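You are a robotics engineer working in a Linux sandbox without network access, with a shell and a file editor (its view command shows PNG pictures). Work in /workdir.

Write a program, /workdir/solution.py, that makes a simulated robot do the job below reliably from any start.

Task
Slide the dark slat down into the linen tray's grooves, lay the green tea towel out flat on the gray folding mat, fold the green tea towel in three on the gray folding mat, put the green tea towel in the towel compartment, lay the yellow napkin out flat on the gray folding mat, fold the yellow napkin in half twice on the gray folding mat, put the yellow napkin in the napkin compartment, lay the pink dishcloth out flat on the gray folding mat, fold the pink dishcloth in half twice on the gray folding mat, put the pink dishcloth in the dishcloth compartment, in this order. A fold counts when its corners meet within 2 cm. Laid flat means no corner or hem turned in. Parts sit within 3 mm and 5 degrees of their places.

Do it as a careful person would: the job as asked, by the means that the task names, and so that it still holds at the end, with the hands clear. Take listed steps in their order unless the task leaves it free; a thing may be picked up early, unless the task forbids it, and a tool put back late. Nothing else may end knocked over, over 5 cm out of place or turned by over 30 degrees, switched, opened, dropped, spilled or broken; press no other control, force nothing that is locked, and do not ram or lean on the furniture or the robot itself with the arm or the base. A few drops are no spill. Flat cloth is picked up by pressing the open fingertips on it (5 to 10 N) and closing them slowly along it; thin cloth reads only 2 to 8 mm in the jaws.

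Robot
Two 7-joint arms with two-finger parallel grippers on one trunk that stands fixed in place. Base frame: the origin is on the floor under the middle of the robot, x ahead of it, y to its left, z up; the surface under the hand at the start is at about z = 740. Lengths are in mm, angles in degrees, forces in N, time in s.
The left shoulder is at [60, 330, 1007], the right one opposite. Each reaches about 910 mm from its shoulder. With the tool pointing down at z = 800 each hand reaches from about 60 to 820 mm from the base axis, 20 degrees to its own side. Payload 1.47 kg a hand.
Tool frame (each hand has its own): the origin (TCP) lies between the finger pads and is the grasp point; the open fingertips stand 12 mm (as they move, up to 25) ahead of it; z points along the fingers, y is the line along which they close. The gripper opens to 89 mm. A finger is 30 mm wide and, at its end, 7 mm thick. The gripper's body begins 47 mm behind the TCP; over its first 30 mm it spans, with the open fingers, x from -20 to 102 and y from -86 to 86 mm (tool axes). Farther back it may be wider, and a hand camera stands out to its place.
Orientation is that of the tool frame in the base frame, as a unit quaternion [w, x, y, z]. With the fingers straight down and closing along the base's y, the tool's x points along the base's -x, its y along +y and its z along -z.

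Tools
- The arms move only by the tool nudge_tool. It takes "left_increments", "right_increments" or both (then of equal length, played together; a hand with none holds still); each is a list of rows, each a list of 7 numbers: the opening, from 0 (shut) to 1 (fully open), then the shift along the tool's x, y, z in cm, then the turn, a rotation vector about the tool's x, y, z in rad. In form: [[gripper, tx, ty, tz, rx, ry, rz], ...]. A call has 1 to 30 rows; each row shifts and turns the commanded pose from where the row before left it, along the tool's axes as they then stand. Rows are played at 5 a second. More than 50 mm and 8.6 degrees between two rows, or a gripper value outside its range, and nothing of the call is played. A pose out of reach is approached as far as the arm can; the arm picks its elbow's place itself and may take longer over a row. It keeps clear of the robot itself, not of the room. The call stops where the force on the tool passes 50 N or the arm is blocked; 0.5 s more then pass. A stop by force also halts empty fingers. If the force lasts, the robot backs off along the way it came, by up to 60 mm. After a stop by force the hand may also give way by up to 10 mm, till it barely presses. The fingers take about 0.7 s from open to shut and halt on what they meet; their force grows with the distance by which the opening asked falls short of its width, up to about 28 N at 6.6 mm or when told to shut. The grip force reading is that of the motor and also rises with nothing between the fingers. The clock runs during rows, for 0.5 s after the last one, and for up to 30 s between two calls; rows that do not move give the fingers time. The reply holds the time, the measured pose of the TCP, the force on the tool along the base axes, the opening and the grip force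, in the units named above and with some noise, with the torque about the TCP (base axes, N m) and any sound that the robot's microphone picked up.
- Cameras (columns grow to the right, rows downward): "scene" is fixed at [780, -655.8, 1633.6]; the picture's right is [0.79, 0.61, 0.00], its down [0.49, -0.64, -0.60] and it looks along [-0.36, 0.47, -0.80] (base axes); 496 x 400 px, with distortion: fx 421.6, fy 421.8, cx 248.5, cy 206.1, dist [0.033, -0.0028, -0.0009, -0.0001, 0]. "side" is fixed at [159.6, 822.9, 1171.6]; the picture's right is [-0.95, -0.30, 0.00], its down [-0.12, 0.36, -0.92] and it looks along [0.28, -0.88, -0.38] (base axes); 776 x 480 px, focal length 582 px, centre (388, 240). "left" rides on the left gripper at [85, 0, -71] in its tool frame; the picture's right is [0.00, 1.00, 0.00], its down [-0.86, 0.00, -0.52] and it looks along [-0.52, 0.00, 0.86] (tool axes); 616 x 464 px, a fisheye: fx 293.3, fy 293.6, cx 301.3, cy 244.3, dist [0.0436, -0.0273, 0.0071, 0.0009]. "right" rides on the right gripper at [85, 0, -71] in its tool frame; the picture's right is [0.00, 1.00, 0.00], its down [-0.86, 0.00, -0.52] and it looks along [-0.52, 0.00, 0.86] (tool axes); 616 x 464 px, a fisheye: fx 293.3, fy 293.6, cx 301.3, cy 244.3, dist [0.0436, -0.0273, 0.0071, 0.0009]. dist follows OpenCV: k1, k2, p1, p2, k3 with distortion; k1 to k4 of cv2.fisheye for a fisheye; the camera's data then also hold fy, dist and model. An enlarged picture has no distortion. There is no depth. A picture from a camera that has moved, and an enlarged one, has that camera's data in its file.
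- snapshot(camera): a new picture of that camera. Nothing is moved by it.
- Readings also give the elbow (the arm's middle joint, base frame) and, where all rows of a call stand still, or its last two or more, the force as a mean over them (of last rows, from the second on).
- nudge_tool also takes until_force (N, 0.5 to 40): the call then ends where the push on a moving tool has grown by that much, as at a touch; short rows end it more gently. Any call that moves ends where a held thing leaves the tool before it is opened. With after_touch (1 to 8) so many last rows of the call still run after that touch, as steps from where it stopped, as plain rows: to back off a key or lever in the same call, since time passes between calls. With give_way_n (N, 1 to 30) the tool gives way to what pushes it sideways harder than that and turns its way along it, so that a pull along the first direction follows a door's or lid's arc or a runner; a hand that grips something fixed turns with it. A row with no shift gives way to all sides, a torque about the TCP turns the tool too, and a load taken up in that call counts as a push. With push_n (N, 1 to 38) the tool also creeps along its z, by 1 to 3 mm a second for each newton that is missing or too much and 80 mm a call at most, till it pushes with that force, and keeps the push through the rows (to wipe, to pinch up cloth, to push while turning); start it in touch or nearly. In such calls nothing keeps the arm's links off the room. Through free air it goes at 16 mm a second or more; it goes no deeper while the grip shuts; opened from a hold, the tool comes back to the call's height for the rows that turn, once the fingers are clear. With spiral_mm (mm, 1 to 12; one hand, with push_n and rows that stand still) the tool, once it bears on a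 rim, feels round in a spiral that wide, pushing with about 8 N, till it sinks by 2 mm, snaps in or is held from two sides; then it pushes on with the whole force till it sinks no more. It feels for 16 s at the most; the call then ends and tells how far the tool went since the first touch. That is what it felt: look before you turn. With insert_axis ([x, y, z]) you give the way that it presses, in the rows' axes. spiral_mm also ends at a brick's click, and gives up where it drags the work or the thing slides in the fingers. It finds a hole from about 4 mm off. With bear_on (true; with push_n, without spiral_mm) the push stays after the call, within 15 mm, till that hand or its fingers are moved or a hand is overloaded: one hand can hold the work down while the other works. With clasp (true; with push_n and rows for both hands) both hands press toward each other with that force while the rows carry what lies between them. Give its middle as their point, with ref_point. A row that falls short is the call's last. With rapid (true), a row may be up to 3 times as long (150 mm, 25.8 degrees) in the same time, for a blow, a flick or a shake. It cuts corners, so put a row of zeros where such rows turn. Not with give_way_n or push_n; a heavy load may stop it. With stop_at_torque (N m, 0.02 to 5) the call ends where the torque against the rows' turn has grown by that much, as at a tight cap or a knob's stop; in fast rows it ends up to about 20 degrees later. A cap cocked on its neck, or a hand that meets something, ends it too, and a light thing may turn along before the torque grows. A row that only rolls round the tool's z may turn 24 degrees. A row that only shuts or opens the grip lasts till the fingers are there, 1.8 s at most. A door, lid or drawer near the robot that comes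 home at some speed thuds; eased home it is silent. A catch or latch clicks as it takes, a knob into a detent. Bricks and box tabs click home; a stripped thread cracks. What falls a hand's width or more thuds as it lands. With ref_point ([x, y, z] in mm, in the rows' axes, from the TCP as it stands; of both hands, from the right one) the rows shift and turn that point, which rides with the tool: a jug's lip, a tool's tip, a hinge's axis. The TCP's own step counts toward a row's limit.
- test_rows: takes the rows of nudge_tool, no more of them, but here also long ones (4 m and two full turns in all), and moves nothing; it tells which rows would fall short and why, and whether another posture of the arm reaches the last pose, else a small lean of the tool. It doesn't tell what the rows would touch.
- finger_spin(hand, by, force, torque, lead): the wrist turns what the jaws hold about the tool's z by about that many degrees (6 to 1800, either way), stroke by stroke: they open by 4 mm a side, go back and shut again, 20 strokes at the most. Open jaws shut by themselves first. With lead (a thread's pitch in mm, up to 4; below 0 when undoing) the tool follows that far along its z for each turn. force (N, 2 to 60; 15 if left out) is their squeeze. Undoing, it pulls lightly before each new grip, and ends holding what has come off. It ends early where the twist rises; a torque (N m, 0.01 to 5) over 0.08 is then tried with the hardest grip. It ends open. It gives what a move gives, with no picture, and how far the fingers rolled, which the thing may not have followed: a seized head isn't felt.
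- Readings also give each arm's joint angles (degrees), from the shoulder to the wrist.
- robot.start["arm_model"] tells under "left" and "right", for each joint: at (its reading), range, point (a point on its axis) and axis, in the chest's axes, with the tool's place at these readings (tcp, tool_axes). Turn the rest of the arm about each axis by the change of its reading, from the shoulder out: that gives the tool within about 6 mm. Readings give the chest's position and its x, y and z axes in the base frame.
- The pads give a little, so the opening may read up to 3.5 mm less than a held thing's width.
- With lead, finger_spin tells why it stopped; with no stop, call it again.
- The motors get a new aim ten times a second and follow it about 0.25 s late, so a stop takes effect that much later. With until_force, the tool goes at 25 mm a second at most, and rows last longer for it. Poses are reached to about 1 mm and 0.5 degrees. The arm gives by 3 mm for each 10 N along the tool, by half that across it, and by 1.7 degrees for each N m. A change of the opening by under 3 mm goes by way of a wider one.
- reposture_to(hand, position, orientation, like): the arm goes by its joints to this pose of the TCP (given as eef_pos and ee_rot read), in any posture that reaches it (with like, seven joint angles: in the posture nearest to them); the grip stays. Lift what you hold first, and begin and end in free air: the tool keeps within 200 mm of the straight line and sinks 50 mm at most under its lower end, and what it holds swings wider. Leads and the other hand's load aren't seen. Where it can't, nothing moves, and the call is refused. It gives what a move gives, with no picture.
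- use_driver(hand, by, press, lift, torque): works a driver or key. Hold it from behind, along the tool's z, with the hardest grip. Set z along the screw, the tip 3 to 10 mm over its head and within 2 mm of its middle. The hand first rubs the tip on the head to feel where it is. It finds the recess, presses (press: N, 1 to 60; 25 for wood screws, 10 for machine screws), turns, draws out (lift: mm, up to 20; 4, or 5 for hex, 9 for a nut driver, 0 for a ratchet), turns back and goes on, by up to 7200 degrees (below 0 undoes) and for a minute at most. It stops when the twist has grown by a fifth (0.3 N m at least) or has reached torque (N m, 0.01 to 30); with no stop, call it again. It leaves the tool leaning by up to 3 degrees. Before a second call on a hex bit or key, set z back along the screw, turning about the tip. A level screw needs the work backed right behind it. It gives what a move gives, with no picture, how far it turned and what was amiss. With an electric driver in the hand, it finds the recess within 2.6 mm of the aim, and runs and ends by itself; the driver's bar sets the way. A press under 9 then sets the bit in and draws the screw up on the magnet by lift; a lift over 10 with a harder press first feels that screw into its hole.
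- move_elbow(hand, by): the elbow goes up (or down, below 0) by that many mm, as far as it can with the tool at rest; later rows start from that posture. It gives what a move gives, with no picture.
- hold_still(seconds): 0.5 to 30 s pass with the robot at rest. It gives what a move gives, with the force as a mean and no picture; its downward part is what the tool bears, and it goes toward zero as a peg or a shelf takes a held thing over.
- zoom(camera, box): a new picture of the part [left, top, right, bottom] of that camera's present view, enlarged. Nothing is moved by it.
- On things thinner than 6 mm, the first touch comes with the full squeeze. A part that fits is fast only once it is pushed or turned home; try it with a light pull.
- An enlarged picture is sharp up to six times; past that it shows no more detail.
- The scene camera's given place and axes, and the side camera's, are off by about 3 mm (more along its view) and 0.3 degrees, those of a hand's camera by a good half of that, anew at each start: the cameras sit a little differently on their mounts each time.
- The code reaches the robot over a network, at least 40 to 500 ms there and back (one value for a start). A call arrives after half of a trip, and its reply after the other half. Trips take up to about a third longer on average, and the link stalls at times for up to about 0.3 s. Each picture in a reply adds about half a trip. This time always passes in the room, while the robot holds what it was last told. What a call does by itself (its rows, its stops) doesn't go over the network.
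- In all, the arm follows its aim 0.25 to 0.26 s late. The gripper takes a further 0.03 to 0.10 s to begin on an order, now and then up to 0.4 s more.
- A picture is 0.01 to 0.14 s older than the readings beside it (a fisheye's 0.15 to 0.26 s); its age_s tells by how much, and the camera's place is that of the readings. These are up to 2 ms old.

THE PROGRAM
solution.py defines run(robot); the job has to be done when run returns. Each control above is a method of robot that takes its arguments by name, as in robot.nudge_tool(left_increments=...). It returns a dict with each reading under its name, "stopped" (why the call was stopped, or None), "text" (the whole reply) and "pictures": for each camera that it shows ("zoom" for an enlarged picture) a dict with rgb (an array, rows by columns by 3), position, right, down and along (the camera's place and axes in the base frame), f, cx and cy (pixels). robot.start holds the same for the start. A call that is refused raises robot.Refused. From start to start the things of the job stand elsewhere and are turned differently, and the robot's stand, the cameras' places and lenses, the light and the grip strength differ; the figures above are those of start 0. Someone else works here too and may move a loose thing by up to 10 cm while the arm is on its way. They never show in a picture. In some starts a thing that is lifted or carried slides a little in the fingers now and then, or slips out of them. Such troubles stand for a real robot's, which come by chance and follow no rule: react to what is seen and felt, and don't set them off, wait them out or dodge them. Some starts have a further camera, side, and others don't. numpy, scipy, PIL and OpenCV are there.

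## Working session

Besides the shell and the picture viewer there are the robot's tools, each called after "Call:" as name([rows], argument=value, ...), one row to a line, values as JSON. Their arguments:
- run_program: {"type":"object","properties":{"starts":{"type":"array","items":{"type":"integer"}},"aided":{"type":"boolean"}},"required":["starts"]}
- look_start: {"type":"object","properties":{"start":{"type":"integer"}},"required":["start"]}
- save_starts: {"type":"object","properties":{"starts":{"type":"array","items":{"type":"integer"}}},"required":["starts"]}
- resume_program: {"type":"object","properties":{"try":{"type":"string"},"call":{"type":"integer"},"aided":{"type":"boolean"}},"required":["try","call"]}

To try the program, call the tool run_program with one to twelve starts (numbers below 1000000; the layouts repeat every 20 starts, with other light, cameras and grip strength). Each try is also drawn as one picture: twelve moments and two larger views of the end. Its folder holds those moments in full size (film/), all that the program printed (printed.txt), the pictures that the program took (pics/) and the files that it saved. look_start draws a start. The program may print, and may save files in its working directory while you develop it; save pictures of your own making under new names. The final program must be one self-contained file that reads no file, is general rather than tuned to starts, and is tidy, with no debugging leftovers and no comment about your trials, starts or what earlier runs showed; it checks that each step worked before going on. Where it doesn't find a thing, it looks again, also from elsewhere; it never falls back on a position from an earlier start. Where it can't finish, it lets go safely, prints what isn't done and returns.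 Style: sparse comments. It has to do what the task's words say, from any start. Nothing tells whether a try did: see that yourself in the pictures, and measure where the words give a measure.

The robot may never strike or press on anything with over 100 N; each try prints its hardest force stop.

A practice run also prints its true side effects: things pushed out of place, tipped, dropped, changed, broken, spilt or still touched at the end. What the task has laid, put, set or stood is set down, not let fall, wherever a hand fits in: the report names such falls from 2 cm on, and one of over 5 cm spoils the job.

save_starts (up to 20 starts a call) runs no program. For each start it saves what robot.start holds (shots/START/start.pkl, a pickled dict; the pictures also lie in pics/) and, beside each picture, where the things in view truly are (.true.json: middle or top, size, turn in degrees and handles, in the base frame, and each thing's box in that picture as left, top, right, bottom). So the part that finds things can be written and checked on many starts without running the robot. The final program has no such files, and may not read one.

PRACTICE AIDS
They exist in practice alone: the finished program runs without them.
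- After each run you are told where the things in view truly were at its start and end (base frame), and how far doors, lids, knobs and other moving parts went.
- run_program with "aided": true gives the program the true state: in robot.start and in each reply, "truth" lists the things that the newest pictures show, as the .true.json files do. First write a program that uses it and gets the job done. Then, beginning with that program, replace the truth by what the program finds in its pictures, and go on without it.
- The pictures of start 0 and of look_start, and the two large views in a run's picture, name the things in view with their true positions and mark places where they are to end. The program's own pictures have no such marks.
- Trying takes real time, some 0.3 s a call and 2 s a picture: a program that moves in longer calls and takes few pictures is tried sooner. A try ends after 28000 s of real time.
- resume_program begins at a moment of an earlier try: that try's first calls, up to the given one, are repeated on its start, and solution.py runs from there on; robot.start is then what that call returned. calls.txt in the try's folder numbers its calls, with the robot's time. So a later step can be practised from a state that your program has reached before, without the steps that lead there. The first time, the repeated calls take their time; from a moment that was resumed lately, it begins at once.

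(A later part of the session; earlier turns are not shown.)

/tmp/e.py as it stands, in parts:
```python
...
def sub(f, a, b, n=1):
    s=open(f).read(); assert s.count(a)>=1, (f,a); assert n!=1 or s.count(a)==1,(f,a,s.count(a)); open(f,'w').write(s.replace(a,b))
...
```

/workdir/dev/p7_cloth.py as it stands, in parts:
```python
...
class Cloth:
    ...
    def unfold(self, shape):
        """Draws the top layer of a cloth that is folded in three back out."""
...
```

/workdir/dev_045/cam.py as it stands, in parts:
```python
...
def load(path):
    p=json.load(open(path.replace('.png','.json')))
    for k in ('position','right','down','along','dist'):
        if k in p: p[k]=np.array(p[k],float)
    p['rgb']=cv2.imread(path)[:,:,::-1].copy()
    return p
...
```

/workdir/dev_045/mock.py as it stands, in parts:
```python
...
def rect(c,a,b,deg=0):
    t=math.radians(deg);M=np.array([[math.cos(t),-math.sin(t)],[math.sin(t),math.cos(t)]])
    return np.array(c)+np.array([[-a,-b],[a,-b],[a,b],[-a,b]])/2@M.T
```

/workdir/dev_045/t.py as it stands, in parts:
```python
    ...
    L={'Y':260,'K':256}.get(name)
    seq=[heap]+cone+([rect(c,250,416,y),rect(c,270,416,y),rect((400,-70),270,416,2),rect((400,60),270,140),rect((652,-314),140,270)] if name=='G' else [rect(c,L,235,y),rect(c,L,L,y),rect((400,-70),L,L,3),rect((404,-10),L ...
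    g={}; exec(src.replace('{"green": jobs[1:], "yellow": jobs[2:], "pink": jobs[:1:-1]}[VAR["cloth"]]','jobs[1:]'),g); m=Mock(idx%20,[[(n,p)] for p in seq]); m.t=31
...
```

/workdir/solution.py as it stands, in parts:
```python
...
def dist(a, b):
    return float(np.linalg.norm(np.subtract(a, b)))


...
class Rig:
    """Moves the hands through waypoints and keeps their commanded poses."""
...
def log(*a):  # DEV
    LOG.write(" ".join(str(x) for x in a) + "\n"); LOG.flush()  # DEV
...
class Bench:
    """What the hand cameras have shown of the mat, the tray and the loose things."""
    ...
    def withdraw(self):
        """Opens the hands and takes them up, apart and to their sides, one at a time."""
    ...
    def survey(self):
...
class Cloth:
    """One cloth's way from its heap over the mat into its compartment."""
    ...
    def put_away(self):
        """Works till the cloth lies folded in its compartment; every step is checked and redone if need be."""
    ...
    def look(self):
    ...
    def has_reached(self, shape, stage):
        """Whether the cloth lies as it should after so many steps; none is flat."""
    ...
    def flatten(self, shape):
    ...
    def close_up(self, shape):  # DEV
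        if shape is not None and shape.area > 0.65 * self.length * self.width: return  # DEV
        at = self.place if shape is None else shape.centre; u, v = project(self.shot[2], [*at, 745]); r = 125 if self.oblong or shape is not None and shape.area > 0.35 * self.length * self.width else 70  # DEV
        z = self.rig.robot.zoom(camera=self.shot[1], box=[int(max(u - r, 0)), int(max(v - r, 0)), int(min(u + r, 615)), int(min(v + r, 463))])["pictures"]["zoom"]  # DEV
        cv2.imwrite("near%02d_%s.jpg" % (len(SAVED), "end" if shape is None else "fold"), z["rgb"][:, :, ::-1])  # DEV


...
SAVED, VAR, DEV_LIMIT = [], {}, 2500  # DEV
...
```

```bash
cd /workdir; cat dev/p4_bench.py dev/p6_fingers.py dev/p8_run.py dev/mock.py dev/vars.py; cat dev/e.py
```

```text
def rectangle(points, foot, size):
    """A level block over a patch of points, with its long side along its y and its x away from the robot."""
    centre, sides, angle = cv2.minAreaRect(points.astype(np.float32))
    return Box.level(centre, foot, wrap(angle + 90 * (sides[0] > sides[1]), 180), size)


class Bench:
    """What the hand cameras have shown of the mat, the tray and the loose things."""
    GROOVE, DIVIDER = 169.0, -15.0  # along the tray from its middle, toward the end with the slat

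    def __init__(self, rig):
        self.rig, self.white = rig, {}
        self.mat = self.tray = None
        self.slat_end, self.napkin_inner = 1, True
        self.plans = []

    def view(self, hand):
        picture = self.rig.snapshot(hand)
        if hand not in self.white:
            self.white[hand] = white_of(picture)
        return picture, clear_part(picture, self.rig.aim[hand].w), self.white[hand]

    @staticmethod
    def above(hand, xy, z=1040.0):
        """The pose that puts the hand's camera over a place."""
        return reaching(hand, Pose(xy[0] - 70, xy[1], z, SIDE[hand] * 180, 12, 0, FULL_OPEN))

    def parked(self, hand, out=0.0):
        return Pose(400, SIDE[hand] * (330 + out) - 40, 980, SIDE[hand] * 180, w=self.rig.aim[hand].w)

    def withdraw(self):
        """Opens the hands and takes them up, apart and to their sides, one at a time."""
        rig = self.rig
        rig.move({h: p.but(w=max(p.w, 40), up=3) for h, p in rig.aim.items()}, rest=1)
        for h in sorted(HANDS, key=lambda h: -rig.aim[h].x):
            p, gap = rig.aim[h], rig.aim[h].xy - rig.aim[OTHER[h]].xy
            p = p.but(z=max(p.z, 850))
            rig.move({h: [p, p.but(xy=p.xy + unit(gap) * np.clip(280 - np.linalg.norm(gap), 0, 70), z=max(p.z, 900))]})
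        for h in sorted(HANDS, key=lambda h: SIDE[h] * rig.aim[h].y + rig.aim[h].x / 2):
            rig.move({h: self.parked(h)})

    def overview(self, attempt=0):
        """Looks at the whole bench with both hands, from other places at each attempt."""
        x, y = ((590, 190), (520, 300), (640, 150))[attempt % 3]
        self.rig.travel({h: self.above(h, (x, SIDE[h] * y - 70)) for h in HANDS}, rest=1)
        views = [self.view(h) for h in HANDS]
        for h in HANDS:
            self.rig.tidy_arm(h)
        self.plans = [Plan(view, (550, -50), (620, 1200), 762, 2.0) for view in views]
        return views

    def survey(self):
        for attempt in range(3):
            views = self.overview(attempt)
            self.tray, self.mat = self.locate("tray", TRAY_SIZE), self.locate("mat", MAT_SIZE)
            if self.tray and self.mat:
                break
        else:
            raise Setback("the tray or the mat is not in sight")
        nearest = lambda at: min(views, key=lambda view: dist(view[0]["position"], at))
        ends = {end: self.tray.at(y=end * self.GROOVE) for end in (1, -1)}
        self.slat_end = max(ends, key=lambda end: self.ribs(nearest(ends[end]), self.tray, end)[1])
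        inner, outer = (self.lettering(nearest(box.centre), box) for box in self.compartments()[1:])
        self.napkin_inner = inner > outer
        log("SURVEY", self.tray.xy.round(1), round(self.tray.yaw, 1), self.mat.xy.round(1), round(self.mat.yaw, 1), self.slat_end, round(inner, 1), round(outer, 1))  # DEV

    def locate(self, name, size):
        patches = [patch for plan in self.plans for patch in plan.patches(name, 0.15 * size[0] * size[1])[:1]]
        for points in [np.vstack(patches), *patches] if patches else ():
            box, match = rectangle(points, TABLE_Z, size).fitted(self.plans, name, (8, 8, 0, 0, 0, 2), 3)
            if match > 0.8:
                return box
        return None

    def recheck_tray(self, view):
        """Follows the tray if the view shows that it was moved."""
        plan = Plan(view, self.tray.centre, (420, 940), 762, 2.0)
        tray, match = self.tray.fitted([plan], "tray", (8, 8, 0, 0, 0, 1))
        log("TRAY", (tray.xy - self.tray.xy).round(1), round(tray.yaw, 1), round(match, 2))  # DEV
        if match > 0.85 and np.abs(tray.corners() - self.tray.corners()).max() > 9:
            self.tray = tray

    def ribs(self, view, tray, end):
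        """How far along the tray the groove in its far wall is, by the bright tops of its ribs, and how clearly."""
        wall = TRAY_SIZE[0] / 2 - WALL
        plan = Plan(view, tray.at(wall, end * self.GROOVE), (80, 80), RIM_Z, 0.5)
        along = end * self.GROOVE + np.arange(-28, 28.1, 0.25)
        offset = np.abs(np.arange(-15, 15.1, 0.25))
        tops, sides = np.abs(offset - 8.3) < 1.9, (offset < 4.2) | (offset > 12.4)
        best = 0.0, end * self.GROOVE
        for inset in np.arange(0.5, 6, 0.5):
            strip = [[tray.at(wall - inset - k, y)[:2] for y in along] for k in (-1.5, 0, 1.5)]
            profile = np.log(plan.sample(plan.light, strip).mean(0) + 4)
            answer = np.convolve(profile, tops / tops.sum() - sides / sides.sum(), "valid")
            best = max(best, (answer.max(), along[60 + answer.argmax()]))
        return best[::-1]

    @staticmethod
    def lettering(view, box):
        """The height of the label in a compartment; the shorter word has the taller letters."""
        plan = Plan(view, box.centre, (240, 240), TRAY_FLOOR)
        cells = [[box.at(x, y)[:2] for y in range(-55, 56)] for x in range(-55, 56)]
        strokes = np.abs(np.diff(np.log(plan.sample(plan.light, cells) + 4), axis=1)).mean(1)
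        strokes = np.maximum(strokes - np.median(strokes), 0)
        return strokes[strokes > 0.25 * strokes.max()].sum() / (strokes.max() + 1e-9)

    def compartments(self):
        """The long compartment, then the small ones from the inner to the outer."""
        end = TRAY_SIZE[1] / 2 - WALL / 2
        walls = self.slat_end * np.array([-end, self.DIVIDER, self.GROOVE, end])
        return [Box.level(self.tray.at(y=(a + b) / 2)[:2], TRAY_FLOOR, self.tray.yaw,
                          (TRAY_SIZE[0] - 2 * WALL, abs(b - a) - WALL, RIM_Z - TRAY_FLOOR))
                for a, b in zip(walls, walls[1:])]

    def compartment(self, name):
        return self.compartments()[0 if name == "green" else 1 if (name == "yellow") == self.napkin_inner else 2]

    def floor(self, xy):
        if self.tray.covers(xy, -WALL):
            return TRAY_FLOOR
        return MAT_Z if self.mat.covers(xy, 10) else TABLE_Z

    def in_wall(self, pose):
        """Whether the fingers at this pose would stand in a wall of the tray."""
        tcp, axes = pose.frame()
        points = tcp + np.array([(x, side * (pose.w / 2 + 8 + 0.45 * back), TIP - back) for x in (-15, 0, 15)
                                 for side in np.linspace(-1, 1, 13) for back in (0, 18, 36)]) @ axes.T
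        inside = np.any([box.covers(points[:, :2], -3) for box in self.compartments()], axis=0)
        return bool((self.tray.covers(points[:, :2], 3) & ~inside & (points[:, 2] < RIM_Z + 2)).any())

    def overlap(self, pose):
        """How far the lowered fingers of a hand that is outside the tray reach over its near wall."""
        x, y = self.tray.local(pose.xy)
        if abs(y) > TRAY_SIZE[1] / 2 + 25 or self.tray.covers(pose.xy, -WALL):
            return -1.0
        ridge = np.abs(heading(pose.yaw - self.tray.yaw))
        behind = -40 * np.tan(np.radians(pose.lean)) @ heading(self.tray.yaw)
        return x + max(behind, 0) + ridge @ [15, pose.w / 2 + 25] + TRAY_SIZE[0] / 2 + 5

    def off_tray(self, poses):
        return {h: p.but(xy=p.xy - heading(self.tray.yaw) * max(self.overlap(p), 0)) for h, p in poses.items()}


class Fingers:
    """Ways to take hold of cloth on the bench and to let go of it."""

    def __init__(self, bench):
        self.bench, self.rig = bench, bench.rig

    def lowered(self, pose, cloth):
        return pose.but(z=self.bench.floor(pose.xy) + tip_lead(pose.w) + sag(pose) + cloth)

    def press(self, low, force, hover=True):
        """Sets the fingertips down; gives the poses at which they press with that force."""
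        rig = self.rig
        if hover:
            for h in set(HANDS) - set(low):
                if dist(rig.aim[h][:3], self.bench.parked(h)[:3]) > 130:
                    rig.travel({h: self.bench.parked(h)})
            rig.travel({h: p.but(up=90) for h, p in low.items()})
        rig.go({h: [p.but(up=12), p.but(up=-0.5)] for h, p in low.items()}, step=[45, 6], rest=2)
        return self.feel(low, force)

    def feel(self, hands, force):
        rig = self.rig
        for _ in range(4):
            light = [h for h in hands if rig.force(h)[2] < 2]
            if not light:
                break
            rig.go({h: rig.aim[h].but(up=-2 * (h in light)) for h in hands}, rest=2)
        log("PRESS", [(h, round(rig.force(h)[2], 1)) for h in hands])  # DEV
        return {h: rig.aim[h].but(up=0.3 * (rig.force(h)[2] - force)) for h in hands}

    def pinch(self, grips, layers=1, pushes=None, force=9):
        """Gathers the cloth into a ridge; with `pushes`, one finger stays put and the other shoves the cloth to it."""
        rig = self.rig
        steps = max(4, math.ceil(max(p.w for p in grips.values()) / 10))
        low = {h: self.lowered(p, (layers + 1) / 2) for h, p in self.bench.off_tray(grips).items()}

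        def closing(h, p, k):
            shut, last = min(k / steps, 1), k > steps
            shift = pushes[h] * (p.w / 2 * shut + 1.2 * last) if pushes else heading(p.yaw) * 1.5 * (k % 2)
            return p.but(xy=p.xy + shift, w=p.w * (1 - (k - 1) / steps),
                         up=tip_lead(p.w * (1 - shut)) - tip_lead(p.w) + 0.8 * last)

        for attempt in range(2):
            down = self.press(low, force, hover=not attempt)
            paths = {h: [closing(h, p, k) for k in range(1, steps + 2)] for h, p in down.items()}
            why = rig.move({h: [*path, path[-1], path[-1].but(up=8)] for h, path in paths.items()}, rest=2)
            if why and "left the tool" not in why:
                raise Setback(why)
            log("PINCH", [(h, rig.width(h)) for h in low])  # DEV
            low = {h: p.but(w=p.w + 10, xy=p.xy + (pushes[h] * 12 if pushes else 0))
                   for h, p in low.items() if rig.width(h) < 0.7}
            if not low:
                return
            low = self.bench.off_tray(low)
            rig.go({h: [rig.aim[h].but(up=12), p.but(up=12)] for h, p in low.items()}, rest=1)
        raise Setback("the fingers closed on nothing")

    def check(self, hands):
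        if min(self.rig.width(h) for h in hands) < 0.6:
            raise Setback("the cloth slipped out")

    def smooth_open(self, strokes, opening, layers=1):
        """Presses the ridge down and opens; with a stroke of length 1, one finger stays put and the other wipes."""
        rig = self.rig
        rig.go({h: rig.aim[h] if rig.force(h)[2] > 2.5 else self.lowered(rig.aim[h], layers - 1) for h in strokes},
               step=5, rest=2)
        paths, steps = {}, max(5, math.ceil(opening / 10))
        for h, p in self.feel(strokes, 6).items():
            spare = p.z - self.lowered(p, 0).z
            path = [self.lowered(p.but(xy=p.xy + strokes[h] * w / 2, w=w), spare)
                    for w in np.linspace(0, opening, steps + 1)]
            end = path[-1].but(xy=path[-1].xy + strokes[h] * 1.5)
            paths[h] = [q.but(w=before.w) for before, q in zip(path, path[1:])] + [end, end.but(up=15), end.but(up=80)]
        rig.go(paths)

    def trimmed(self, hand):
        """The commanded pose, shifted by what the arm falls short of it."""
        aim = self.rig.aim[hand]
        return aim.but(**dict(zip("xyz", 2 * np.array(aim[:3]) - self.rig.measured(hand)[:3])))

    def tip_over(self, hands, way, layers, stroke=36):
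        """Opens just above the cloth and moves on, so that the ridge falls that way and becomes the crease."""
        strokes = (2, 0, 12), (8, 0, 24), (20, 0, 24), (36, 2, 24), (stroke + 1, 2, 24), (stroke + 3, 20, 24), (stroke, 80, 24)
        paths = {}
        for h in hands:
            p, short = self.rig.aim[h], min(self.trimmed(h).z - self.rig.aim[h].z, 4)
            lean = lambda on: p.lean - heading(way) * min(p.lean @ heading(way), 0) * np.clip(on / 36 - 0.25, 0, 0.75)
            paths[h] = [self.lowered(p.but(xy=p.xy + heading(way) * on, lean=lean(on), w=w),
                                     3 + 1.5 * layers + up + 0.7 * short) for on, up, w in strokes]
        self.rig.go(paths)

    def roll_out(self, hands, way, opening, stroke):
        """Opens the leaning fingers and sweeps the lower one under the ridge, which rolls out to the edge."""
        ahead, opened = heading(way), {}
        for h in hands:
            p = self.rig.aim[h]
            level, rise = heading(p.lean @ ahead) * opening / 2
            opened[h] = p.but(xy=p.xy + ahead * level, up=rise, w=opening)
        self.rig.go(opened, least=2, rest=1)
        self.rig.go({h: [p.but(xy=p.xy + ahead * stroke, up=up) for up in (1, 70)] for h, p in opened.items()}, step=[10, 35])

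    def wipe(self, hand, grip, way, length, layers=1):
        """Holds the cloth down with one finger while the other wipes along it."""
        length -= max(self.bench.overlap(grip.but(xy=grip.xy + way * length / 2, w=length)) - 4, 0) * 1.4
        self.rig.travel({OTHER[hand]: self.bench.parked(OTHER[hand]), hand: grip.but(up=90)})
        self.rig.go({hand: grip.but(up=12)})
        self.smooth_open({hand: way}, max(length, 10), layers)


NAMES = {"green": "green tea towel", "yellow": "yellow napkin", "pink": "pink dishcloth"}
SAVED, VAR, DEV_LIMIT = [], {}, 2500  # DEV


def run(robot):
    rig = Rig(robot)
    bench = Bench(rig)
    jobs = [("sliding the slat into the grooves", Slat(bench).install)]
    jobs += [("folding and putting away the " + NAMES[name], lambda name=name: Cloth(bench, name).put_away())
             for name in CLOTHS]
    jobs += [("the last look at the tray", lambda: all(Cloth(bench, name).keep_stowed() for name in [*CLOTHS][:-1]))]
    try:
        bench.survey()
        while jobs and jobs[0][1]():
            print(round(rig.last["time_s"]), "done", jobs[0][0][-12:])  # DEV
            jobs.pop(0)
    except (Setback, robot.Refused) as e:
        print("Stopped:", e)
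    rig.move({h: [p.but(w=max(p.w, 40), up=2), p.but(w=max(p.w, 40), z=max(p.z, 900)), bench.parked(h).but(w=FULL_OPEN)]
              for h, p in rig.aim.items()})
    for what, _ in jobs:
        print("Not done:", what)
"""Kinematic stand-in for the robot: catches program errors before a real try."""
import pickle,json,numpy as np,cv2,math
from scipy.spatial.transform import Rotation as R
COL={'green':(70,120,60),'yellow':(200,160,45),'pink':(205,120,135)}
class Refused(Exception): pass
class Mock:
    Refused=Refused
    def __init__(s,start,script):
        s.start=pickle.load(open(f'/workdir/shots/{start}/start.pkl','rb'))
        s.start['truth']=json.load(open(f'/workdir/shots/{start}/pics/000_scene.true.json'))['things']
        s.p={};s.r={};s.w={};s.t=0;s.script=list(script);s.k=0
        for h in('left','right'):
            s.p[h]=np.array(s.start[h+'_eef_pos'],float);w,x,y,z=s.start[h+'_ee_rot'];s.r[h]=R.from_quat([x,y,z,w]).as_matrix();s.w[h]=89
        s.rays={}
    def reply(s,stopped=None):
        o={'time_s':s.t,'stopped':stopped,'text':'x','pictures':{}}
        for h in s.p:
            x,y,z,w=R.from_matrix(s.r[h]).as_quat();o[h+'_eef_pos']=s.p[h].tolist();o[h+'_ee_rot']=[w,x,y,z];o[h+'_width']=max(s.w[h],4.)
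            o[h+'_force']=[0,0,6 if s.p[h][2]<778 else 0];o[h+'_joint angles']=[0]*7;o[h+'_grip_force']=10;o[h+'_moment']=[0,0,0]
        return o
    def nudge_tool(s,left_increments=None,right_increments=None,rapid=False,until_force=None,**k):
        n=0
        for h,rows in(('left',left_increments),('right',right_increments)):
            if not rows: continue
            assert 1<=len(rows)<=30; assert n in(0,len(rows)); n=len(rows)
            was=s.w[h]
            for r in rows[:2] if until_force else rows:
                m=3 if rapid else 1
                assert np.isfinite(r).all() and np.linalg.norm(r[1:4])<=5*m and np.linalg.norm(r[4:])<=math.radians(8.6*m) and 0<=r[0]<=1,r
                s.p[h]=s.p[h]+s.r[h]@np.array(r[1:4])*10;s.r[h]=s.r[h]@R.from_rotvec(r[4:]).as_matrix();s.w[h]=r[0]*89
                if was<1 and s.w[h]>5 and s.p[h][2]<800 and (s.t>30): s.opened=True
                if abs(s.w[h]-8)<.01 and s.p[h][2]<775: s.opened=True
                was=s.w[h]
        s.t+=n*.2+.6
        return s.reply("force row's line" if until_force else None)
    def hold_still(s,seconds): s.t+=seconds; return s.reply()
    def zoom(s,camera,box): return {'pictures':{}}
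    def snapshot(s,camera):
        if getattr(s,'opened',0): s.k=min(s.k+1,len(s.script)-1); s.opened=False
        pic=dict(s.start['pictures'][camera])
        if camera in s.p:
            A=s.r[camera];pic['position']=s.p[camera]+A@[85,0,-71];pic['right']=A@[0,1,0];pic['down']=A@[-.855,0,-.518];pic['along']=A@[-.518,0,.855]
            if camera not in s.rays:
                v,u=np.mgrid[:464,:616];a=(u-pic['cx'])/pic['f'];b=(v-pic['cy'])/pic['fy'];td=np.hypot(a,b)+1e-9;t=td.copy()
                for i in range(8): t=td/(1+sum(k*t**(2*j+2) for j,k in enumerate(pic['dist'])))
                s.rays[camera]=np.dstack([a/td*np.sin(t),b/td*np.sin(t),np.cos(t)])
            d=s.rays[camera]@np.array([pic['right'],pic['down'],pic['along']]);q=pic['position']+d*((745-pic['position'][2])/np.minimum(d[...,2],-1e-3))[...,None]
            tex=np.full((1000,1400,3),90,np.uint8)
            for name,poly in s.script[s.k]: cv2.fillPoly(tex,[np.int32(np.array(poly)[:,::-1]+[700,0])],COL[name])
            pic['rgb']=cv2.remap(tex,np.float32(q[...,1]+700),np.float32(q[...,0]),cv2.INTER_LINEAR,borderValue=(90,90,90))
        return {'pictures':{camera:pic},'truth':s.start['truth']}
def rect(c,a,b,deg=0):
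    t=math.radians(deg);M=np.array([[math.cos(t),-math.sin(t)],[math.sin(t),math.cos(t)]])
    return np.array(c)+np.array([[-a,-b],[a,-b],[a,b],[-a,b]])/2@M.T
import pickle,glob,numpy as np,re
src=open('/workdir/dev/p8_run.py').read(); lines=[l.strip() for l in src.split('\n') if l.strip().startswith(('rng =','pick =','VAR.update'))]
for f in sorted(glob.glob('/workdir/shots/*/start.pkl'),key=lambda f:int(f.split('/')[-2])):
    class R: start=pickle.load(open(f,'rb'))
    g=dict(np=np,robot=R,VAR={},CLOTHS=['green','yellow','pink'],log=lambda *a:None); exec('\n'.join(lines),g)
    print(f.split('/')[-2],*g['VAR'].values(),end=' | ')
import re
def sub(f, a, b, n=1):
    s=open(f).read(); assert s.count(a)>=1, (f,a); assert n!=1 or s.count(a)==1,(f,a,s.count(a)); open(f,'w').write(s.replace(a,b))
def fn(f, name, new):
    s=open(f).read(); m=re.search(r'    def %s\(.*?(?=\n\n    def |\n\n    # |\n\n\n|\Z)'%name, s, re.S); assert m,name
    open(f,'w').write(s[:m.start()]+new.strip('\n')+s[m.end():])
```

```bash
cd /workdir/dev; python3 - <<'E'
from e import *
sub('mock.py',"o[h+'_joint angles']=[0]*7;","o[h+'_joint angles']=[0]*6+[s.j7(h)];")
sub('mock.py',"    def reply(s,stopped=None):","""    def j7(s,h):
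        sd=1 if h=='left' else -1; ax=s.r[h]; z=ax[:,2]; n=np.linalg.norm(z[:2])+1e-12; l=z[:2]/n*math.acos(np.clip(-z[2],-1,1))
        up=R.from_rotvec([-l[1],l[0],0]).as_matrix()@ax; yaw=math.degrees(math.atan2(-up[1,0],-up[0,0]))
        j=sd*(yaw-sd*180-math.degrees(math.atan2(s.p[h][1]-sd*330,s.p[h][0]-60)))
        old=s.__dict__.setdefault('j',{}).get(h,s.start[h+'_joint angles'][6]); s.j[h]=old+(j-old+180)%360-180
        return s.j[h]
    def reply(s,stopped=None):""")
sub('mock.py',"s.w[h]=r[0]*89\n","s.w[h]=r[0]*89;s.j7(h)\n")
sub('t.py',"rect((404,-10),L,130,y),rect((454,-10),130,130,y),rect((454,-10),130,130,y)","rect((398,-10),130,L,y),rect((398,-75),130,130,y),rect((398,-75),130,130,y)")
E
cd /workdir; time python3 dev/t.py 0 12
```

```text
0 done  the grooves
163 done en tea towel
163 done  at the tray
== 0 green 165 6 7 ['drag', 'drag', '2.2 0 hem', 'crease', 'crease', 'edge 64', 'STOWED']
0 done  the grooves
185 done ellow napkin
185 done  at the tray
== 1 yellow 188 8 9 ['drag', '0.7 180 hem', '2.0 0 hem', 'crease', 'crease', 'edge 48', 'iron', 'edge 52', 'STOWED']
0 done  the grooves
192 done nk dishcloth
192 done  at the tray
== 2 pink 194 8 9 ['drag', '2.0 0 hem', '2.0 0 hem', 'crease', 'crease', 'edge 48', 'iron', 'edge 52', 'STOWED']
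0 done  the grooves
165 done en tea towel
165 done  at the tray
== 3 green 167 6 7 ['drag', '0.5 0 diag', '2.2 0 hem', '2.1 180 hem', 'crease', 'edge 64', 'STOWED']
0 done  the grooves
185 done ellow napkin
185 done  at the tray
== 4 yellow 188 8 9 ['drag', '1.9 180 hem', '1.9 0 hem', 'crease', 'crease', 'edge 48', 'iron', 'edge 52', 'STOWED']
0 done  the grooves
190 done nk dishcloth
190 done  at the tray
== 5 pink 192 8 9 ['drag', '0.6 180 hem', '1.9 0 hem', 'crease', 'crease', 'edge 48', 'iron', 'edge 52', 'STOWED']
0 done  the grooves
242 done en tea towel
242 done  at the tray
== 6 green 244 9 10 ['drag', 'drag', 'drag', 'drag', 'drag', '2.2 0 hem', '2.1 180 hem', 'crease', 'edge 64', 'STOWED']
0 done  the grooves
251 done ellow napkin
251 done  at the tray
== 7 yellow 254 11 12 ['drag', '0.7 180 hem', '0.6 180 hem', 'drag', 'drag', '2.0 0 hem', 'crease', 'crease', 'edge 48', 'iron', 'edge 52', 'STOWED']
0 done  the grooves
265 done nk dishcloth
265 done  at the tray
== 8 pink 268 11 12 ['drag', '2.0 0 hem', 'drag', 'drag', 'drag', '2.0 0 hem', '2.2 0 hem', 'crease', 'edge 48', 'iron', 'edge 52', 'STOWED']
0 done  the grooves
237 done en tea towel
237 done  at the tray
== 9 green 239 9 10 ['drag', '0.5 0 diag', 'drag', '0.4 0 diag', 'drag', '2.2 0 hem', '2.1 180 hem', 'crease', 'edge 64', 'STOWED']
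0 done  the grooves
253 done ellow napkin
253 done  at the tray
== 10 yellow 256 11 12 ['drag', '1.9 0 hem', '1.4 180 hem', 'drag', 'drag', '1.9 0 hem', 'crease', 'crease', 'edge 48', 'iron', 'edge 52', 'STOWED']
0 done  the grooves
262 done nk dishcloth
262 done  at the tray
== 11 pink 264 11 12 ['drag', '0.6 180 hem', 'drag', 'drag', '0.3 180 hem', '1.9 0 hem', 'crease', 'crease', 'edge 48', 'iron', 'edge 52', 'STOWED']
real	0m15.952s
user	0m15.272s
sys	0m0.954s
```

```bash
cd /workdir; python3 - <<'E'
import pickle,glob
T={}
for i in range(20):
    s=pickle.load(open(f'shots/{i}/start.pkl','rb')); T[i]=[round(v) for v in list(s['left_eef_pos'])+list(s['right_eef_pos'])]
open('dev/layouts.py','w').write("\n\nLAYOUTS = %r\ndef layout_of(robot):\n    p = np.r_[robot.start['left_eef_pos'], robot.start['right_eef_pos']]\n    return min(LAYOUTS, key=lambda i: dist(LAYOUTS[i], p))\n"%T)
print(T)
E
grep -h -m1 "" runs/045_start5[3-5]/calls.txt | head; ls shots | tr '\n' ' '; head -3 runs/045_start55/log.txt | cut -c1-300
cat > dev/x1.py <<'E'


def run(robot):
    global DEV_LIMIT
    DEV_LIMIT = 400
    k = layout_of(robot)
    name, plan = {5: ("green", "unfold"), 6: ("green", ""), 7: ("green", "unfold"), 8: ("green", ""),
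                  9: ("yellow", ""), 10: ("pink", ""), 11: ("yellow", ""), 12: ("pink", ""),
                  13: ("yellow", "E2"), 14: ("pink", "E2"), 15: ("yellow", "E1"), 16: ("pink", "E1")}.get(k, ("yellow", ""))
    print(k, name, plan)
    rig = Rig(robot)
    bench = Bench(rig)
    bench.survey()
    stow = Cloth.stow
    once = []

    def hooked(self, shape):
        if plan == "unfold" and not once:
            once.append(1)
            return self.unfold(shape)
        for side, way in {"E2": [(180, 0), (0, 180)], "E1": [(-90, -90), (-90, -90)]}.get(plan, []):
            VAR.update(side=side, way=way)
            try:
                stow(self, shape)
            finally:
                VAR.clear()
            shape = self.look()
            log("MATSTOW", self.has_reached(shape, 2)); self.close_up(shape)
        stow(self, shape)
    Cloth.stow = hooked
    cloth = Cloth(bench, name)
    while cloth.put_away():
        print(round(rig.last["time_s"]), "stowed")
        if rig.last["time_s"] > DEV_LIMIT - 150:
            break
        cloth.misses = [0] * 4
        cloth.flatten(cloth.look(), len(cloth.stages))
    bench.withdraw()
E
cat dev/p[0-9]_*.py dev/layouts.py dev/x1.py > solution.py; python3 -m py_compile solution.py
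```

```text
{0: [432, 166, 1074, 407, -220, 1092], 1: [439, 147, 1031, 491, -211, 982], 2: [443, 134, 1019, 574, -209, 986], 3: [376, 111, 1077, 365, -142, 1091], 4: [443, 134, 1063, 426, -180, 1042], 5: [476, 160, 982, 498, -269, 1014], 6: [424, 185, 1076, 421, -192, 1019], 7: [433, 163, 1004, 418, -199, 1072], 8: [434, 159, 997, 426, -181, 1025], 9: [427, 178, 1074, 528, -230, 987], 10: [419, 197, 1051, 366, -140, 1080], 11: [426, 181, 1030, 593, -215, 984], 12: [437, 152, 993, 487, -219, 1002], 13: [376, 110, 1088, 579, -299, 997], 14: [413, 208, 1042, 414, -207, 1027], 15: [366, 140, 1089, 593, -305, 991], 16: [442, 138, 1025, 369, -130, 1088], 17: [432, 167, 1002, 420, -194, 1028], 18: [446, 125, 1025, 544, -195, 984], 19: [435, 158, 1039, 482, -258, 1003]}
1 3.0 s nudge_tool
1 3.0 s nudge_tool
1 2.9 s nudge_tool
0 1 10 11 12 13 14 15 16 17 18 19 2 3 30 34 35 36 37 38 39 4 40 41 42 43 44 45 46 47 48 49 5 50 51 52 6 7 8 9   2.9 n11 l [520, 120, 1040, 180, 12, 0, 89] err [0.5, 0.6, 0.5, 0.2] F [-0.1, 0.0, -0.3] w 89.0 q [35, -4, -8, 109, -7, 65, 30] | r [520, -260, 1040, -180, 12, 0, 89] err [-1.2, 0.3, 0.0, 0.0] F [-0.5, 0.0, -0.3] w 88.6 q [41, -15, -28, 118, -11, 64, 17] 
SURVEY [ 653.8 -127.7] -0.0 [401.8 -68.3] -0.2 1 18.7 12.5
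  7.1 n6 r [348, -540, 930, -180, 12, 0, 89] err [0.8, -2.3, 3.1, -0.1] F [-0.2, -0.3, -0.4] w 88.6 q [18, -48, -51, 147, -36, 61, -10] | l [400, 350, 980, 180, 0, 0, 89] err [-0.9, -0.5, -1.4, 0.1] F [-0.8, 0.6, 0.8] w 89.0 q [27, -30, -25, 136, -13, 72, 9] 
```

```bash
cd /workdir; python3 - <<'E'
import pickle
for i in (5,45,10,30,50):
    s=pickle.load(open(f'shots/{i}/start.pkl','rb')); print(i,[round(v) for v in list(s['left_eef_pos'])+list(s['right_eef_pos'])])
E
```

```text
5 [476, 160, 982, 498, -269, 1014]
45 [422, 191, 1077, 615, -256, 984]
10 [419, 197, 1051, 366, -140, 1080]
30 [452, 201, 988, 423, -188, 1031]
50 [373, 120, 1079, 368, -132, 1090]
```

```bash
cd /workdir; python3 - <<'E'
import pickle,glob
T={}
for i in range(41,53):
    s=pickle.load(open(f'shots/{i}/start.pkl','rb')); T[i-36]=[round(v) for v in list(s['left_eef_pos'])+list(s['right_eef_pos'])]
open('dev/layouts.py','w').write("\n\nLAYOUTS = %r\ndef layout_of(robot):\n    p = np.r_[robot.start['left_eef_pos'], robot.start['right_eef_pos']]\n    return min(LAYOUTS, key=lambda i: dist(LAYOUTS[i], p))\n"%T)
E
cat dev/p[0-9]_*.py dev/layouts.py dev/x1.py > solution.py; python3 -m py_compile solution.py; cp -r dev dev_048
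```

```text
(no output)
```

Call:
run_program(starts=[41,42,43,44,45,46,47,48,49,50,51,52])

```text
start 41: the program ran to its end; ended at 439 s after 206 calls; force stops 0; side effects: none; picture: runs/048_start41/film.png
truly, at the start (base frame, mm): dark slat middle [500.0, -452.0, 773.0], turned 17.0 degrees; green tea towel middle [374.0, -418.0, 758.0]; gray folding mat top [401.0, -70.0, 743.0], turned -90.0 degrees; towel compartment top [652.0, -314.0, 746.0], turned -90.0 degrees; yellow napkin middle [387.0, 293.0, 759.0]; napkin compartment top [652.0, -53.0, 746.0], turned -90.0 degrees; pink dishcloth middle [540.0, 346.0, 756.0]; dishcloth compartment top [652.0, 131.0, 746.0], turned -90.0 degrees; linen tray middle [652.0, -130.0, 761.0], turned -90.0 degrees; slat stand middle [500.0, -452.0, 751.0], turned 17.0 degrees
truly, at the end (base frame, mm): dark slat middle [500.0, -452.0, 773.0], turned 17.0 degrees; green tea towel middle [384.0, -77.0, 753.0]; gray folding mat top [401.0, -70.0, 743.0], turned -90.0 degrees; towel compartment top [652.0, -314.0, 746.0], turned -90.0 degrees; yellow napkin middle [387.0, 293.0, 759.0]; napkin compartment top [652.0, -53.0, 746.0], turned -90.0 degrees; pink dishcloth middle [540.0, 346.0, 756.0]; dishcloth compartment top [652.0, 131.0, 746.0], turned -90.0 degrees; slat stand middle [500.0, -452.0, 751.0], turned 17.0 degrees; linen tray middle [652.0, -130.0, 761.0], turned -90.0 degrees
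5 green unfold

start 42: the program ran to its end; ended at 417 s after 203 calls; force stops 0; side effects: none; picture: runs/048_start42/film.png
truly, at the start (base frame, mm): dark slat middle [499.0, -445.0, 773.0], turned -2.0 degrees; green tea towel middle [374.0, -418.0, 758.0]; gray folding mat top [401.0, -70.0, 743.0], turned -90.0 degrees; towel compartment top [652.0, -314.0, 746.0], turned -90.0 degrees; yellow napkin middle [387.0, 293.0, 759.0]; napkin compartment top [652.0, -53.0, 746.0], turned -90.0 degrees; pink dishcloth middle [540.0, 346.0, 756.0]; dishcloth compartment top [652.0, 131.0, 746.0], turned -90.0 degrees; linen tray middle [652.0, -130.0, 761.0], turned -90.0 degrees; slat stand middle [499.0, -445.0, 751.0], turned -2.0 degrees
truly, at the end (base frame, mm): dark slat middle [499.0, -445.0, 773.0], turned -2.0 degrees; green tea towel middle [409.0, 107.0, 747.0]; gray folding mat top [401.0, -70.0, 743.0], turned -90.0 degrees; towel compartment top [652.0, -314.0, 746.0], turned -90.0 degrees; yellow napkin middle [387.0, 293.0, 759.0]; napkin compartment top [652.0, -53.0, 746.0], turned -90.0 degrees; pink dishcloth middle [540.0, 346.0, 756.0]; dishcloth compartment top [652.0, 131.0, 746.0], turned -90.0 degrees; slat stand middle [499.0, -445.0, 751.0], turned -2.0 degrees; linen tray middle [652.0, -130.0, 761.0], turned -90.0 degrees
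6 green

start 43: the program ran to its end; ended at 408 s after 194 calls; force stops 0; side effects: none; picture: runs/048_start43/film.png
truly, at the start (base frame, mm): dark slat middle [469.0, -459.0, 773.0], turned 10.0 degrees; green tea towel middle [374.0, -418.0, 758.0]; gray folding mat top [401.0, -70.0, 743.0], turned -90.0 degrees; towel compartment top [652.0, -314.0, 746.0], turned -90.0 degrees; yellow napkin middle [387.0, 293.0, 759.0]; napkin compartment top [652.0, -53.0, 746.0], turned -90.0 degrees; pink dishcloth middle [540.0, 346.0, 756.0]; dishcloth compartment top [652.0, 131.0, 746.0], turned -90.0 degrees; linen tray middle [652.0, -130.0, 761.0], turned -90.0 degrees; slat stand middle [469.0, -459.0, 751.0], turned 10.0 degrees
truly, at the end (base frame, mm): dark slat middle [469.0, -459.0, 773.0], turned 10.0 degrees; green tea towel middle [406.0, -46.0, 745.0]; gray folding mat top [401.0, -70.0, 743.0], turned -90.0 degrees; towel compartment top [652.0, -314.0, 746.0], turned -90.0 degrees; yellow napkin middle [387.0, 293.0, 758.0]; napkin compartment top [652.0, -53.0, 746.0], turned -90.0 degrees; pink dishcloth middle [540.0, 346.0, 756.0]; dishcloth compartment top [652.0, 131.0, 746.0], turned -90.0 degrees; slat stand middle [469.0, -459.0, 751.0], turned 10.0 degrees; linen tray middle [652.0, -130.0, 761.0], turned -90.0 degrees
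7 green unfold

start 44: the program ran to its end; ended at 421 s after 213 calls; force stops 1, the hardest at 50 N; side effects: none; picture: runs/048_start44/film.png
truly, at the start (base frame, mm): dark slat middle [481.0, -468.0, 773.0], turned -5.0 degrees; green tea towel middle [374.0, -418.0, 758.0]; gray folding mat top [401.0, -70.0, 743.0], turned -90.0 degrees; towel compartment top [652.0, -314.0, 746.0], turned -90.0 degrees; yellow napkin middle [387.0, 293.0, 759.0]; napkin compartment top [652.0, -53.0, 746.0], turned -90.0 degrees; pink dishcloth middle [540.0, 346.0, 756.0]; dishcloth compartment top [652.0, 131.0, 746.0], turned -90.0 degrees; linen tray middle [652.0, -130.0, 761.0], turned -90.0 degrees; slat stand middle [481.0, -468.0, 751.0], turned -5.0 degrees
truly, at the end (base frame, mm): dark slat middle [481.0, -468.0, 773.0], turned -5.0 degrees; green tea towel middle [460.0, -89.0, 751.0]; gray folding mat top [401.0, -70.0, 743.0], turned -90.0 degrees; towel compartment top [652.0, -314.0, 746.0], turned -90.0 degrees; yellow napkin middle [387.0, 293.0, 759.0]; napkin compartment top [652.0, -53.0, 746.0], turned -90.0 degrees; pink dishcloth middle [540.0, 346.0, 756.0]; dishcloth compartment top [652.0, 131.0, 746.0], turned -90.0 degrees; slat stand middle [481.0, -468.0, 751.0], turned -5.0 degrees; linen tray middle [652.0, -130.0, 761.0], turned -90.0 degrees
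8 green 
166 green stopped in row 4 (left hand): the force on the tool passed its limit a

start 45: the program ran to its end; ended at 412 s after 210 calls; force stops 0; side effects: none; picture: runs/048_start45/film.png
truly, at the start (base frame, mm): dark slat middle [477.0, -496.0, 773.0], turned -18.0 degrees; green tea towel middle [374.0, -418.0, 758.0]; gray folding mat top [401.0, -70.0, 743.0], turned -90.0 degrees; towel compartment top [652.0, -314.0, 746.0], turned -90.0 degrees; yellow napkin middle [387.0, 293.0, 759.0]; napkin compartment top [652.0, -53.0, 746.0], turned -90.0 degrees; pink dishcloth middle [540.0, 346.0, 756.0]; dishcloth compartment top [652.0, 131.0, 746.0], turned -90.0 degrees; linen tray middle [652.0, -130.0, 761.0], turned -90.0 degrees; slat stand middle [477.0, -496.0, 751.0], turned -18.0 degrees
truly, at the end (base frame, mm): dark slat middle [477.0, -496.0, 773.0], turned -18.0 degrees; green tea towel middle [374.0, -418.0, 758.0]; gray folding mat top [401.0, -70.0, 743.0], turned -90.0 degrees; towel compartment top [652.0, -314.0, 746.0], turned -90.0 degrees; yellow napkin middle [386.0, -5.0, 747.0]; napkin compartment top [652.0, -53.0, 746.0], turned -90.0 degrees; pink dishcloth middle [541.0, 347.0, 755.0]; dishcloth compartment top [652.0, 131.0, 746.0], turned -90.0 degrees; slat stand middle [477.0, -496.0, 751.0], turned -18.0 degrees; linen tray middle [652.0, -130.0, 761.0], turned -90.0 degrees
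9 yellow

start 46: the program ran to its end; ended at 419 s after 214 calls; force stops 0; side effects: none; picture: runs/048_start46/film.png
truly, at the start (base frame, mm): dark slat middle [486.0, -482.0, 773.0], turned 18.0 degrees; green tea towel middle [374.0, -418.0, 758.0]; gray folding mat top [401.0, -70.0, 743.0], turned -90.0 degrees; towel compartment top [652.0, -314.0, 746.0], turned -90.0 degrees; yellow napkin middle [387.0, 293.0, 759.0]; napkin compartment top [652.0, -53.0, 746.0], turned -90.0 degrees; pink dishcloth middle [540.0, 346.0, 756.0]; dishcloth compartment top [652.0, 131.0, 746.0], turned -90.0 degrees; linen tray middle [652.0, -130.0, 761.0], turned -90.0 degrees; slat stand middle [486.0, -482.0, 751.0], turned 18.0 degrees
truly, at the end (base frame, mm): dark slat middle [486.0, -482.0, 773.0], turned 18.0 degrees; green tea towel middle [374.0, -418.0, 758.0]; gray folding mat top [401.0, -70.0, 743.0], turned -90.0 degrees; towel compartment top [652.0, -314.0, 746.0], turned -90.0 degrees; yellow napkin middle [387.0, 293.0, 759.0]; napkin compartment top [652.0, -53.0, 746.0], turned -90.0 degrees; pink dishcloth middle [397.0, -11.0, 748.0]; dishcloth compartment top [652.0, 131.0, 746.0], turned -90.0 degrees; slat stand middle [486.0, -482.0, 751.0], turned 18.0 degrees; linen tray middle [652.0, -130.0, 761.0], turned -90.0 degrees
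10 pink 
203 pink a hand could not get to its place
224 pink stopped in row 6 (right hand): the held thing left the tool; the comma

start 47: the program ran to its end; ended at 417 s after 208 calls; force stops 0; side effects: none; picture: runs/048_start47/film.png
truly, at the start (base frame, mm): dark slat middle [476.0, -466.0, 773.0], turned -8.0 degrees; green tea towel middle [374.0, -418.0, 758.0]; gray folding mat top [401.0, -70.0, 743.0], turned -90.0 degrees; towel compartment top [652.0, -314.0, 746.0], turned -90.0 degrees; yellow napkin middle [387.0, 293.0, 759.0]; napkin compartment top [652.0, -53.0, 746.0], turned -90.0 degrees; pink dishcloth middle [540.0, 346.0, 756.0]; dishcloth compartment top [652.0, 131.0, 746.0], turned -90.0 degrees; linen tray middle [652.0, -130.0, 761.0], turned -90.0 degrees; slat stand middle [476.0, -466.0, 751.0], turned -8.0 degrees
truly, at the end (base frame, mm): dark slat middle [476.0, -466.0, 773.0], turned -8.0 degrees; green tea towel middle [467.0, -125.0, 755.0]; gray folding mat top [401.0, -70.0, 743.0], turned -90.0 degrees; towel compartment top [652.0, -314.0, 746.0], turned -90.0 degrees; yellow napkin middle [398.0, -8.0, 750.0]; napkin compartment top [652.0, -53.0, 746.0], turned -90.0 degrees; pink dishcloth middle [541.0, 347.0, 756.0]; dishcloth compartment top [652.0, 131.0, 746.0], turned -90.0 degrees; slat stand middle [476.0, -466.0, 751.0], turned -8.0 degrees; linen tray middle [652.0, -130.0, 761.0], turned -90.0 degrees
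11 yellow 
168 yellow the cloth slipped out

start 48: the program ran to its end; ended at 412 s after 215 calls; force stops 1, the hardest at 50 N; side effects: none; picture: runs/048_start48/film.png
truly, at the start (base frame, mm): dark slat middle [491.0, -445.0, 773.0], turned -8.0 degrees; green tea towel middle [374.0, -418.0, 758.0]; gray folding mat top [401.0, -70.0, 743.0], turned -90.0 degrees; towel compartment top [652.0, -314.0, 746.0], turned -90.0 degrees; yellow napkin middle [387.0, 293.0, 759.0]; napkin compartment top [652.0, -53.0, 746.0], turned -90.0 degrees; pink dishcloth middle [540.0, 346.0, 756.0]; dishcloth compartment top [652.0, 131.0, 746.0], turned -90.0 degrees; slat stand middle [491.0, -445.0, 751.0], turned -8.0 degrees; linen tray middle [652.0, -130.0, 761.0], turned -90.0 degrees
truly, at the end (base frame, mm): dark slat middle [491.0, -445.0, 773.0], turned -8.0 degrees; green tea towel middle [374.0, -418.0, 757.0]; gray folding mat top [401.0, -70.0, 743.0], turned -90.0 degrees; towel compartment top [652.0, -314.0, 746.0], turned -90.0 degrees; yellow napkin middle [387.0, 293.0, 759.0]; napkin compartment top [652.0, -53.0, 746.0], turned -90.0 degrees; pink dishcloth middle [406.0, -51.0, 756.0]; dishcloth compartment top [652.0, 131.0, 746.0], turned -90.0 degrees; slat stand middle [491.0, -445.0, 751.0], turned -8.0 degrees; linen tray middle [652.0, -130.0, 761.0], turned -90.0 degrees
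12 pink 
274 pink stopped in row 6 (right hand): the force on the tool passed its limit

start 49: the program ran to its end; ended at 425 s after 223 calls; force stops 0; side effects: none; picture: runs/048_start49/film.png
truly, at the start (base frame, mm): dark slat middle [457.0, -454.0, 773.0], turned 0.0 degrees; green tea towel middle [374.0, -418.0, 758.0]; gray folding mat top [401.0, -70.0, 743.0], turned -90.0 degrees; towel compartment top [652.0, -314.0, 746.0], turned -90.0 degrees; yellow napkin middle [387.0, 293.0, 759.0]; napkin compartment top [652.0, -53.0, 746.0], turned -90.0 degrees; pink dishcloth middle [540.0, 346.0, 756.0]; dishcloth compartment top [652.0, 131.0, 746.0], turned -90.0 degrees; linen tray middle [652.0, -130.0, 761.0], turned -90.0 degrees; slat stand middle [457.0, -454.0, 751.0], turned 0.0 degrees
truly, at the end (base frame, mm): dark slat middle [457.0, -454.0, 773.0], turned 0.0 degrees; green tea towel middle [374.0, -418.0, 758.0]; gray folding mat top [401.0, -70.0, 743.0], turned -90.0 degrees; towel compartment top [652.0, -314.0, 746.0], turned -90.0 degrees; yellow napkin middle [365.0, -2.0, 749.0]; napkin compartment top [652.0, -53.0, 746.0], turned -90.0 degrees; pink dishcloth middle [541.0, 347.0, 755.0]; dishcloth compartment top [652.0, 131.0, 746.0], turned -90.0 degrees; slat stand middle [457.0, -454.0, 751.0], turned 0.0 degrees; linen tray middle [652.0, -130.0, 761.0], turned -90.0 degrees
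13 yellow E2

start 50: the program ran to its end; ended at 455 s after 238 calls; force stops 0; side effects: none; picture: runs/048_start50/film.png
truly, at the start (base frame, mm): dark slat middle [485.0, -435.0, 773.0], turned -1.0 degrees; green tea towel middle [374.0, -418.0, 758.0]; gray folding mat top [401.0, -70.0, 743.0], turned -90.0 degrees; towel compartment top [652.0, -314.0, 746.0], turned -90.0 degrees; yellow napkin middle [387.0, 293.0, 759.0]; napkin compartment top [652.0, -53.0, 746.0], turned -90.0 degrees; pink dishcloth middle [540.0, 346.0, 756.0]; dishcloth compartment top [652.0, 131.0, 746.0], turned -90.0 degrees; linen tray middle [652.0, -130.0, 761.0], turned -90.0 degrees
truly, at the end (base frame, mm): dark slat middle [485.0, -435.0, 773.0], turned -1.0 degrees; green tea towel middle [374.0, -418.0, 758.0]; gray folding mat top [401.0, -70.0, 743.0], turned -90.0 degrees; towel compartment top [652.0, -314.0, 746.0], turned -90.0 degrees; yellow napkin middle [387.0, 293.0, 759.0]; napkin compartment top [652.0, -53.0, 746.0], turned -90.0 degrees; pink dishcloth middle [652.0, 131.0, 755.0]; dishcloth compartment top [652.0, 131.0, 746.0], turned -90.0 degrees; slat stand middle [485.0, -435.0, 751.0], turned -1.0 degrees; linen tray middle [652.0, -130.0, 761.0], turned -90.0 degrees
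14 pink E2
449 stowed

start 51: the program ran to its end; ended at 421 s after 211 calls; force stops 1, the hardest at 50 N; side effects: none; picture: runs/048_start51/film.png
truly, at the start (base frame, mm): dark slat middle [491.0, -431.0, 773.0], turned -7.0 degrees; green tea towel middle [374.0, -418.0, 758.0]; gray folding mat top [401.0, -70.0, 743.0], turned -90.0 degrees; towel compartment top [652.0, -314.0, 746.0], turned -90.0 degrees; yellow napkin middle [387.0, 293.0, 759.0]; napkin compartment top [652.0, -53.0, 746.0], turned -90.0 degrees; pink dishcloth middle [540.0, 346.0, 756.0]; dishcloth compartment top [652.0, 131.0, 746.0], turned -90.0 degrees; linen tray middle [652.0, -130.0, 761.0], turned -90.0 degrees; slat stand middle [491.0, -431.0, 751.0], turned -7.0 degrees
truly, at the end (base frame, mm): dark slat middle [491.0, -431.0, 773.0], turned -7.0 degrees; green tea towel middle [374.0, -418.0, 758.0]; gray folding mat top [401.0, -70.0, 743.0], turned -90.0 degrees; towel compartment top [652.0, -314.0, 746.0], turned -90.0 degrees; yellow napkin middle [404.0, -18.0, 747.0]; napkin compartment top [652.0, -53.0, 746.0], turned -90.0 degrees; pink dishcloth middle [541.0, 347.0, 755.0]; dishcloth compartment top [652.0, 131.0, 746.0], turned -90.0 degrees; slat stand middle [491.0, -431.0, 751.0], turned -7.0 degrees; linen tray middle [652.0, -130.0, 761.0], turned -90.0 degrees
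15 yellow E1
163 yellow stopped in row 4 (right hand): the force on the tool passed its limit

start 52: the program ran to its end; ended at 416 s after 221 calls; force stops 0; side effects: none; picture: runs/048_start52/film.png
truly, at the start (base frame, mm): dark slat middle [480.0, -465.0, 773.0], turned -20.0 degrees; green tea towel middle [374.0, -418.0, 758.0]; gray folding mat top [401.0, -70.0, 743.0], turned -90.0 degrees; towel compartment top [652.0, -314.0, 746.0], turned -90.0 degrees; yellow napkin middle [387.0, 293.0, 759.0]; napkin compartment top [652.0, -53.0, 746.0], turned -90.0 degrees; pink dishcloth middle [540.0, 346.0, 756.0]; dishcloth compartment top [652.0, 131.0, 746.0], turned -90.0 degrees; linen tray middle [652.0, -130.0, 761.0], turned -90.0 degrees; slat stand middle [480.0, -465.0, 751.0], turned -20.0 degrees
truly, at the end (base frame, mm): dark slat middle [480.0, -465.0, 773.0], turned -20.0 degrees; green tea towel middle [374.0, -418.0, 758.0]; gray folding mat top [401.0, -70.0, 743.0], turned -90.0 degrees; towel compartment top [652.0, -314.0, 746.0], turned -90.0 degrees; yellow napkin middle [387.0, 293.0, 759.0]; napkin compartment top [652.0, -53.0, 746.0], turned -90.0 degrees; pink dishcloth middle [421.0, -91.0, 753.0]; dishcloth compartment top [652.0, 131.0, 746.0], turned -90.0 degrees; slat stand middle [480.0, -465.0, 751.0], turned -20.0 degrees; linen tray middle [652.0, -130.0, 761.0], turned -90.0 degrees
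16 pink E1
```

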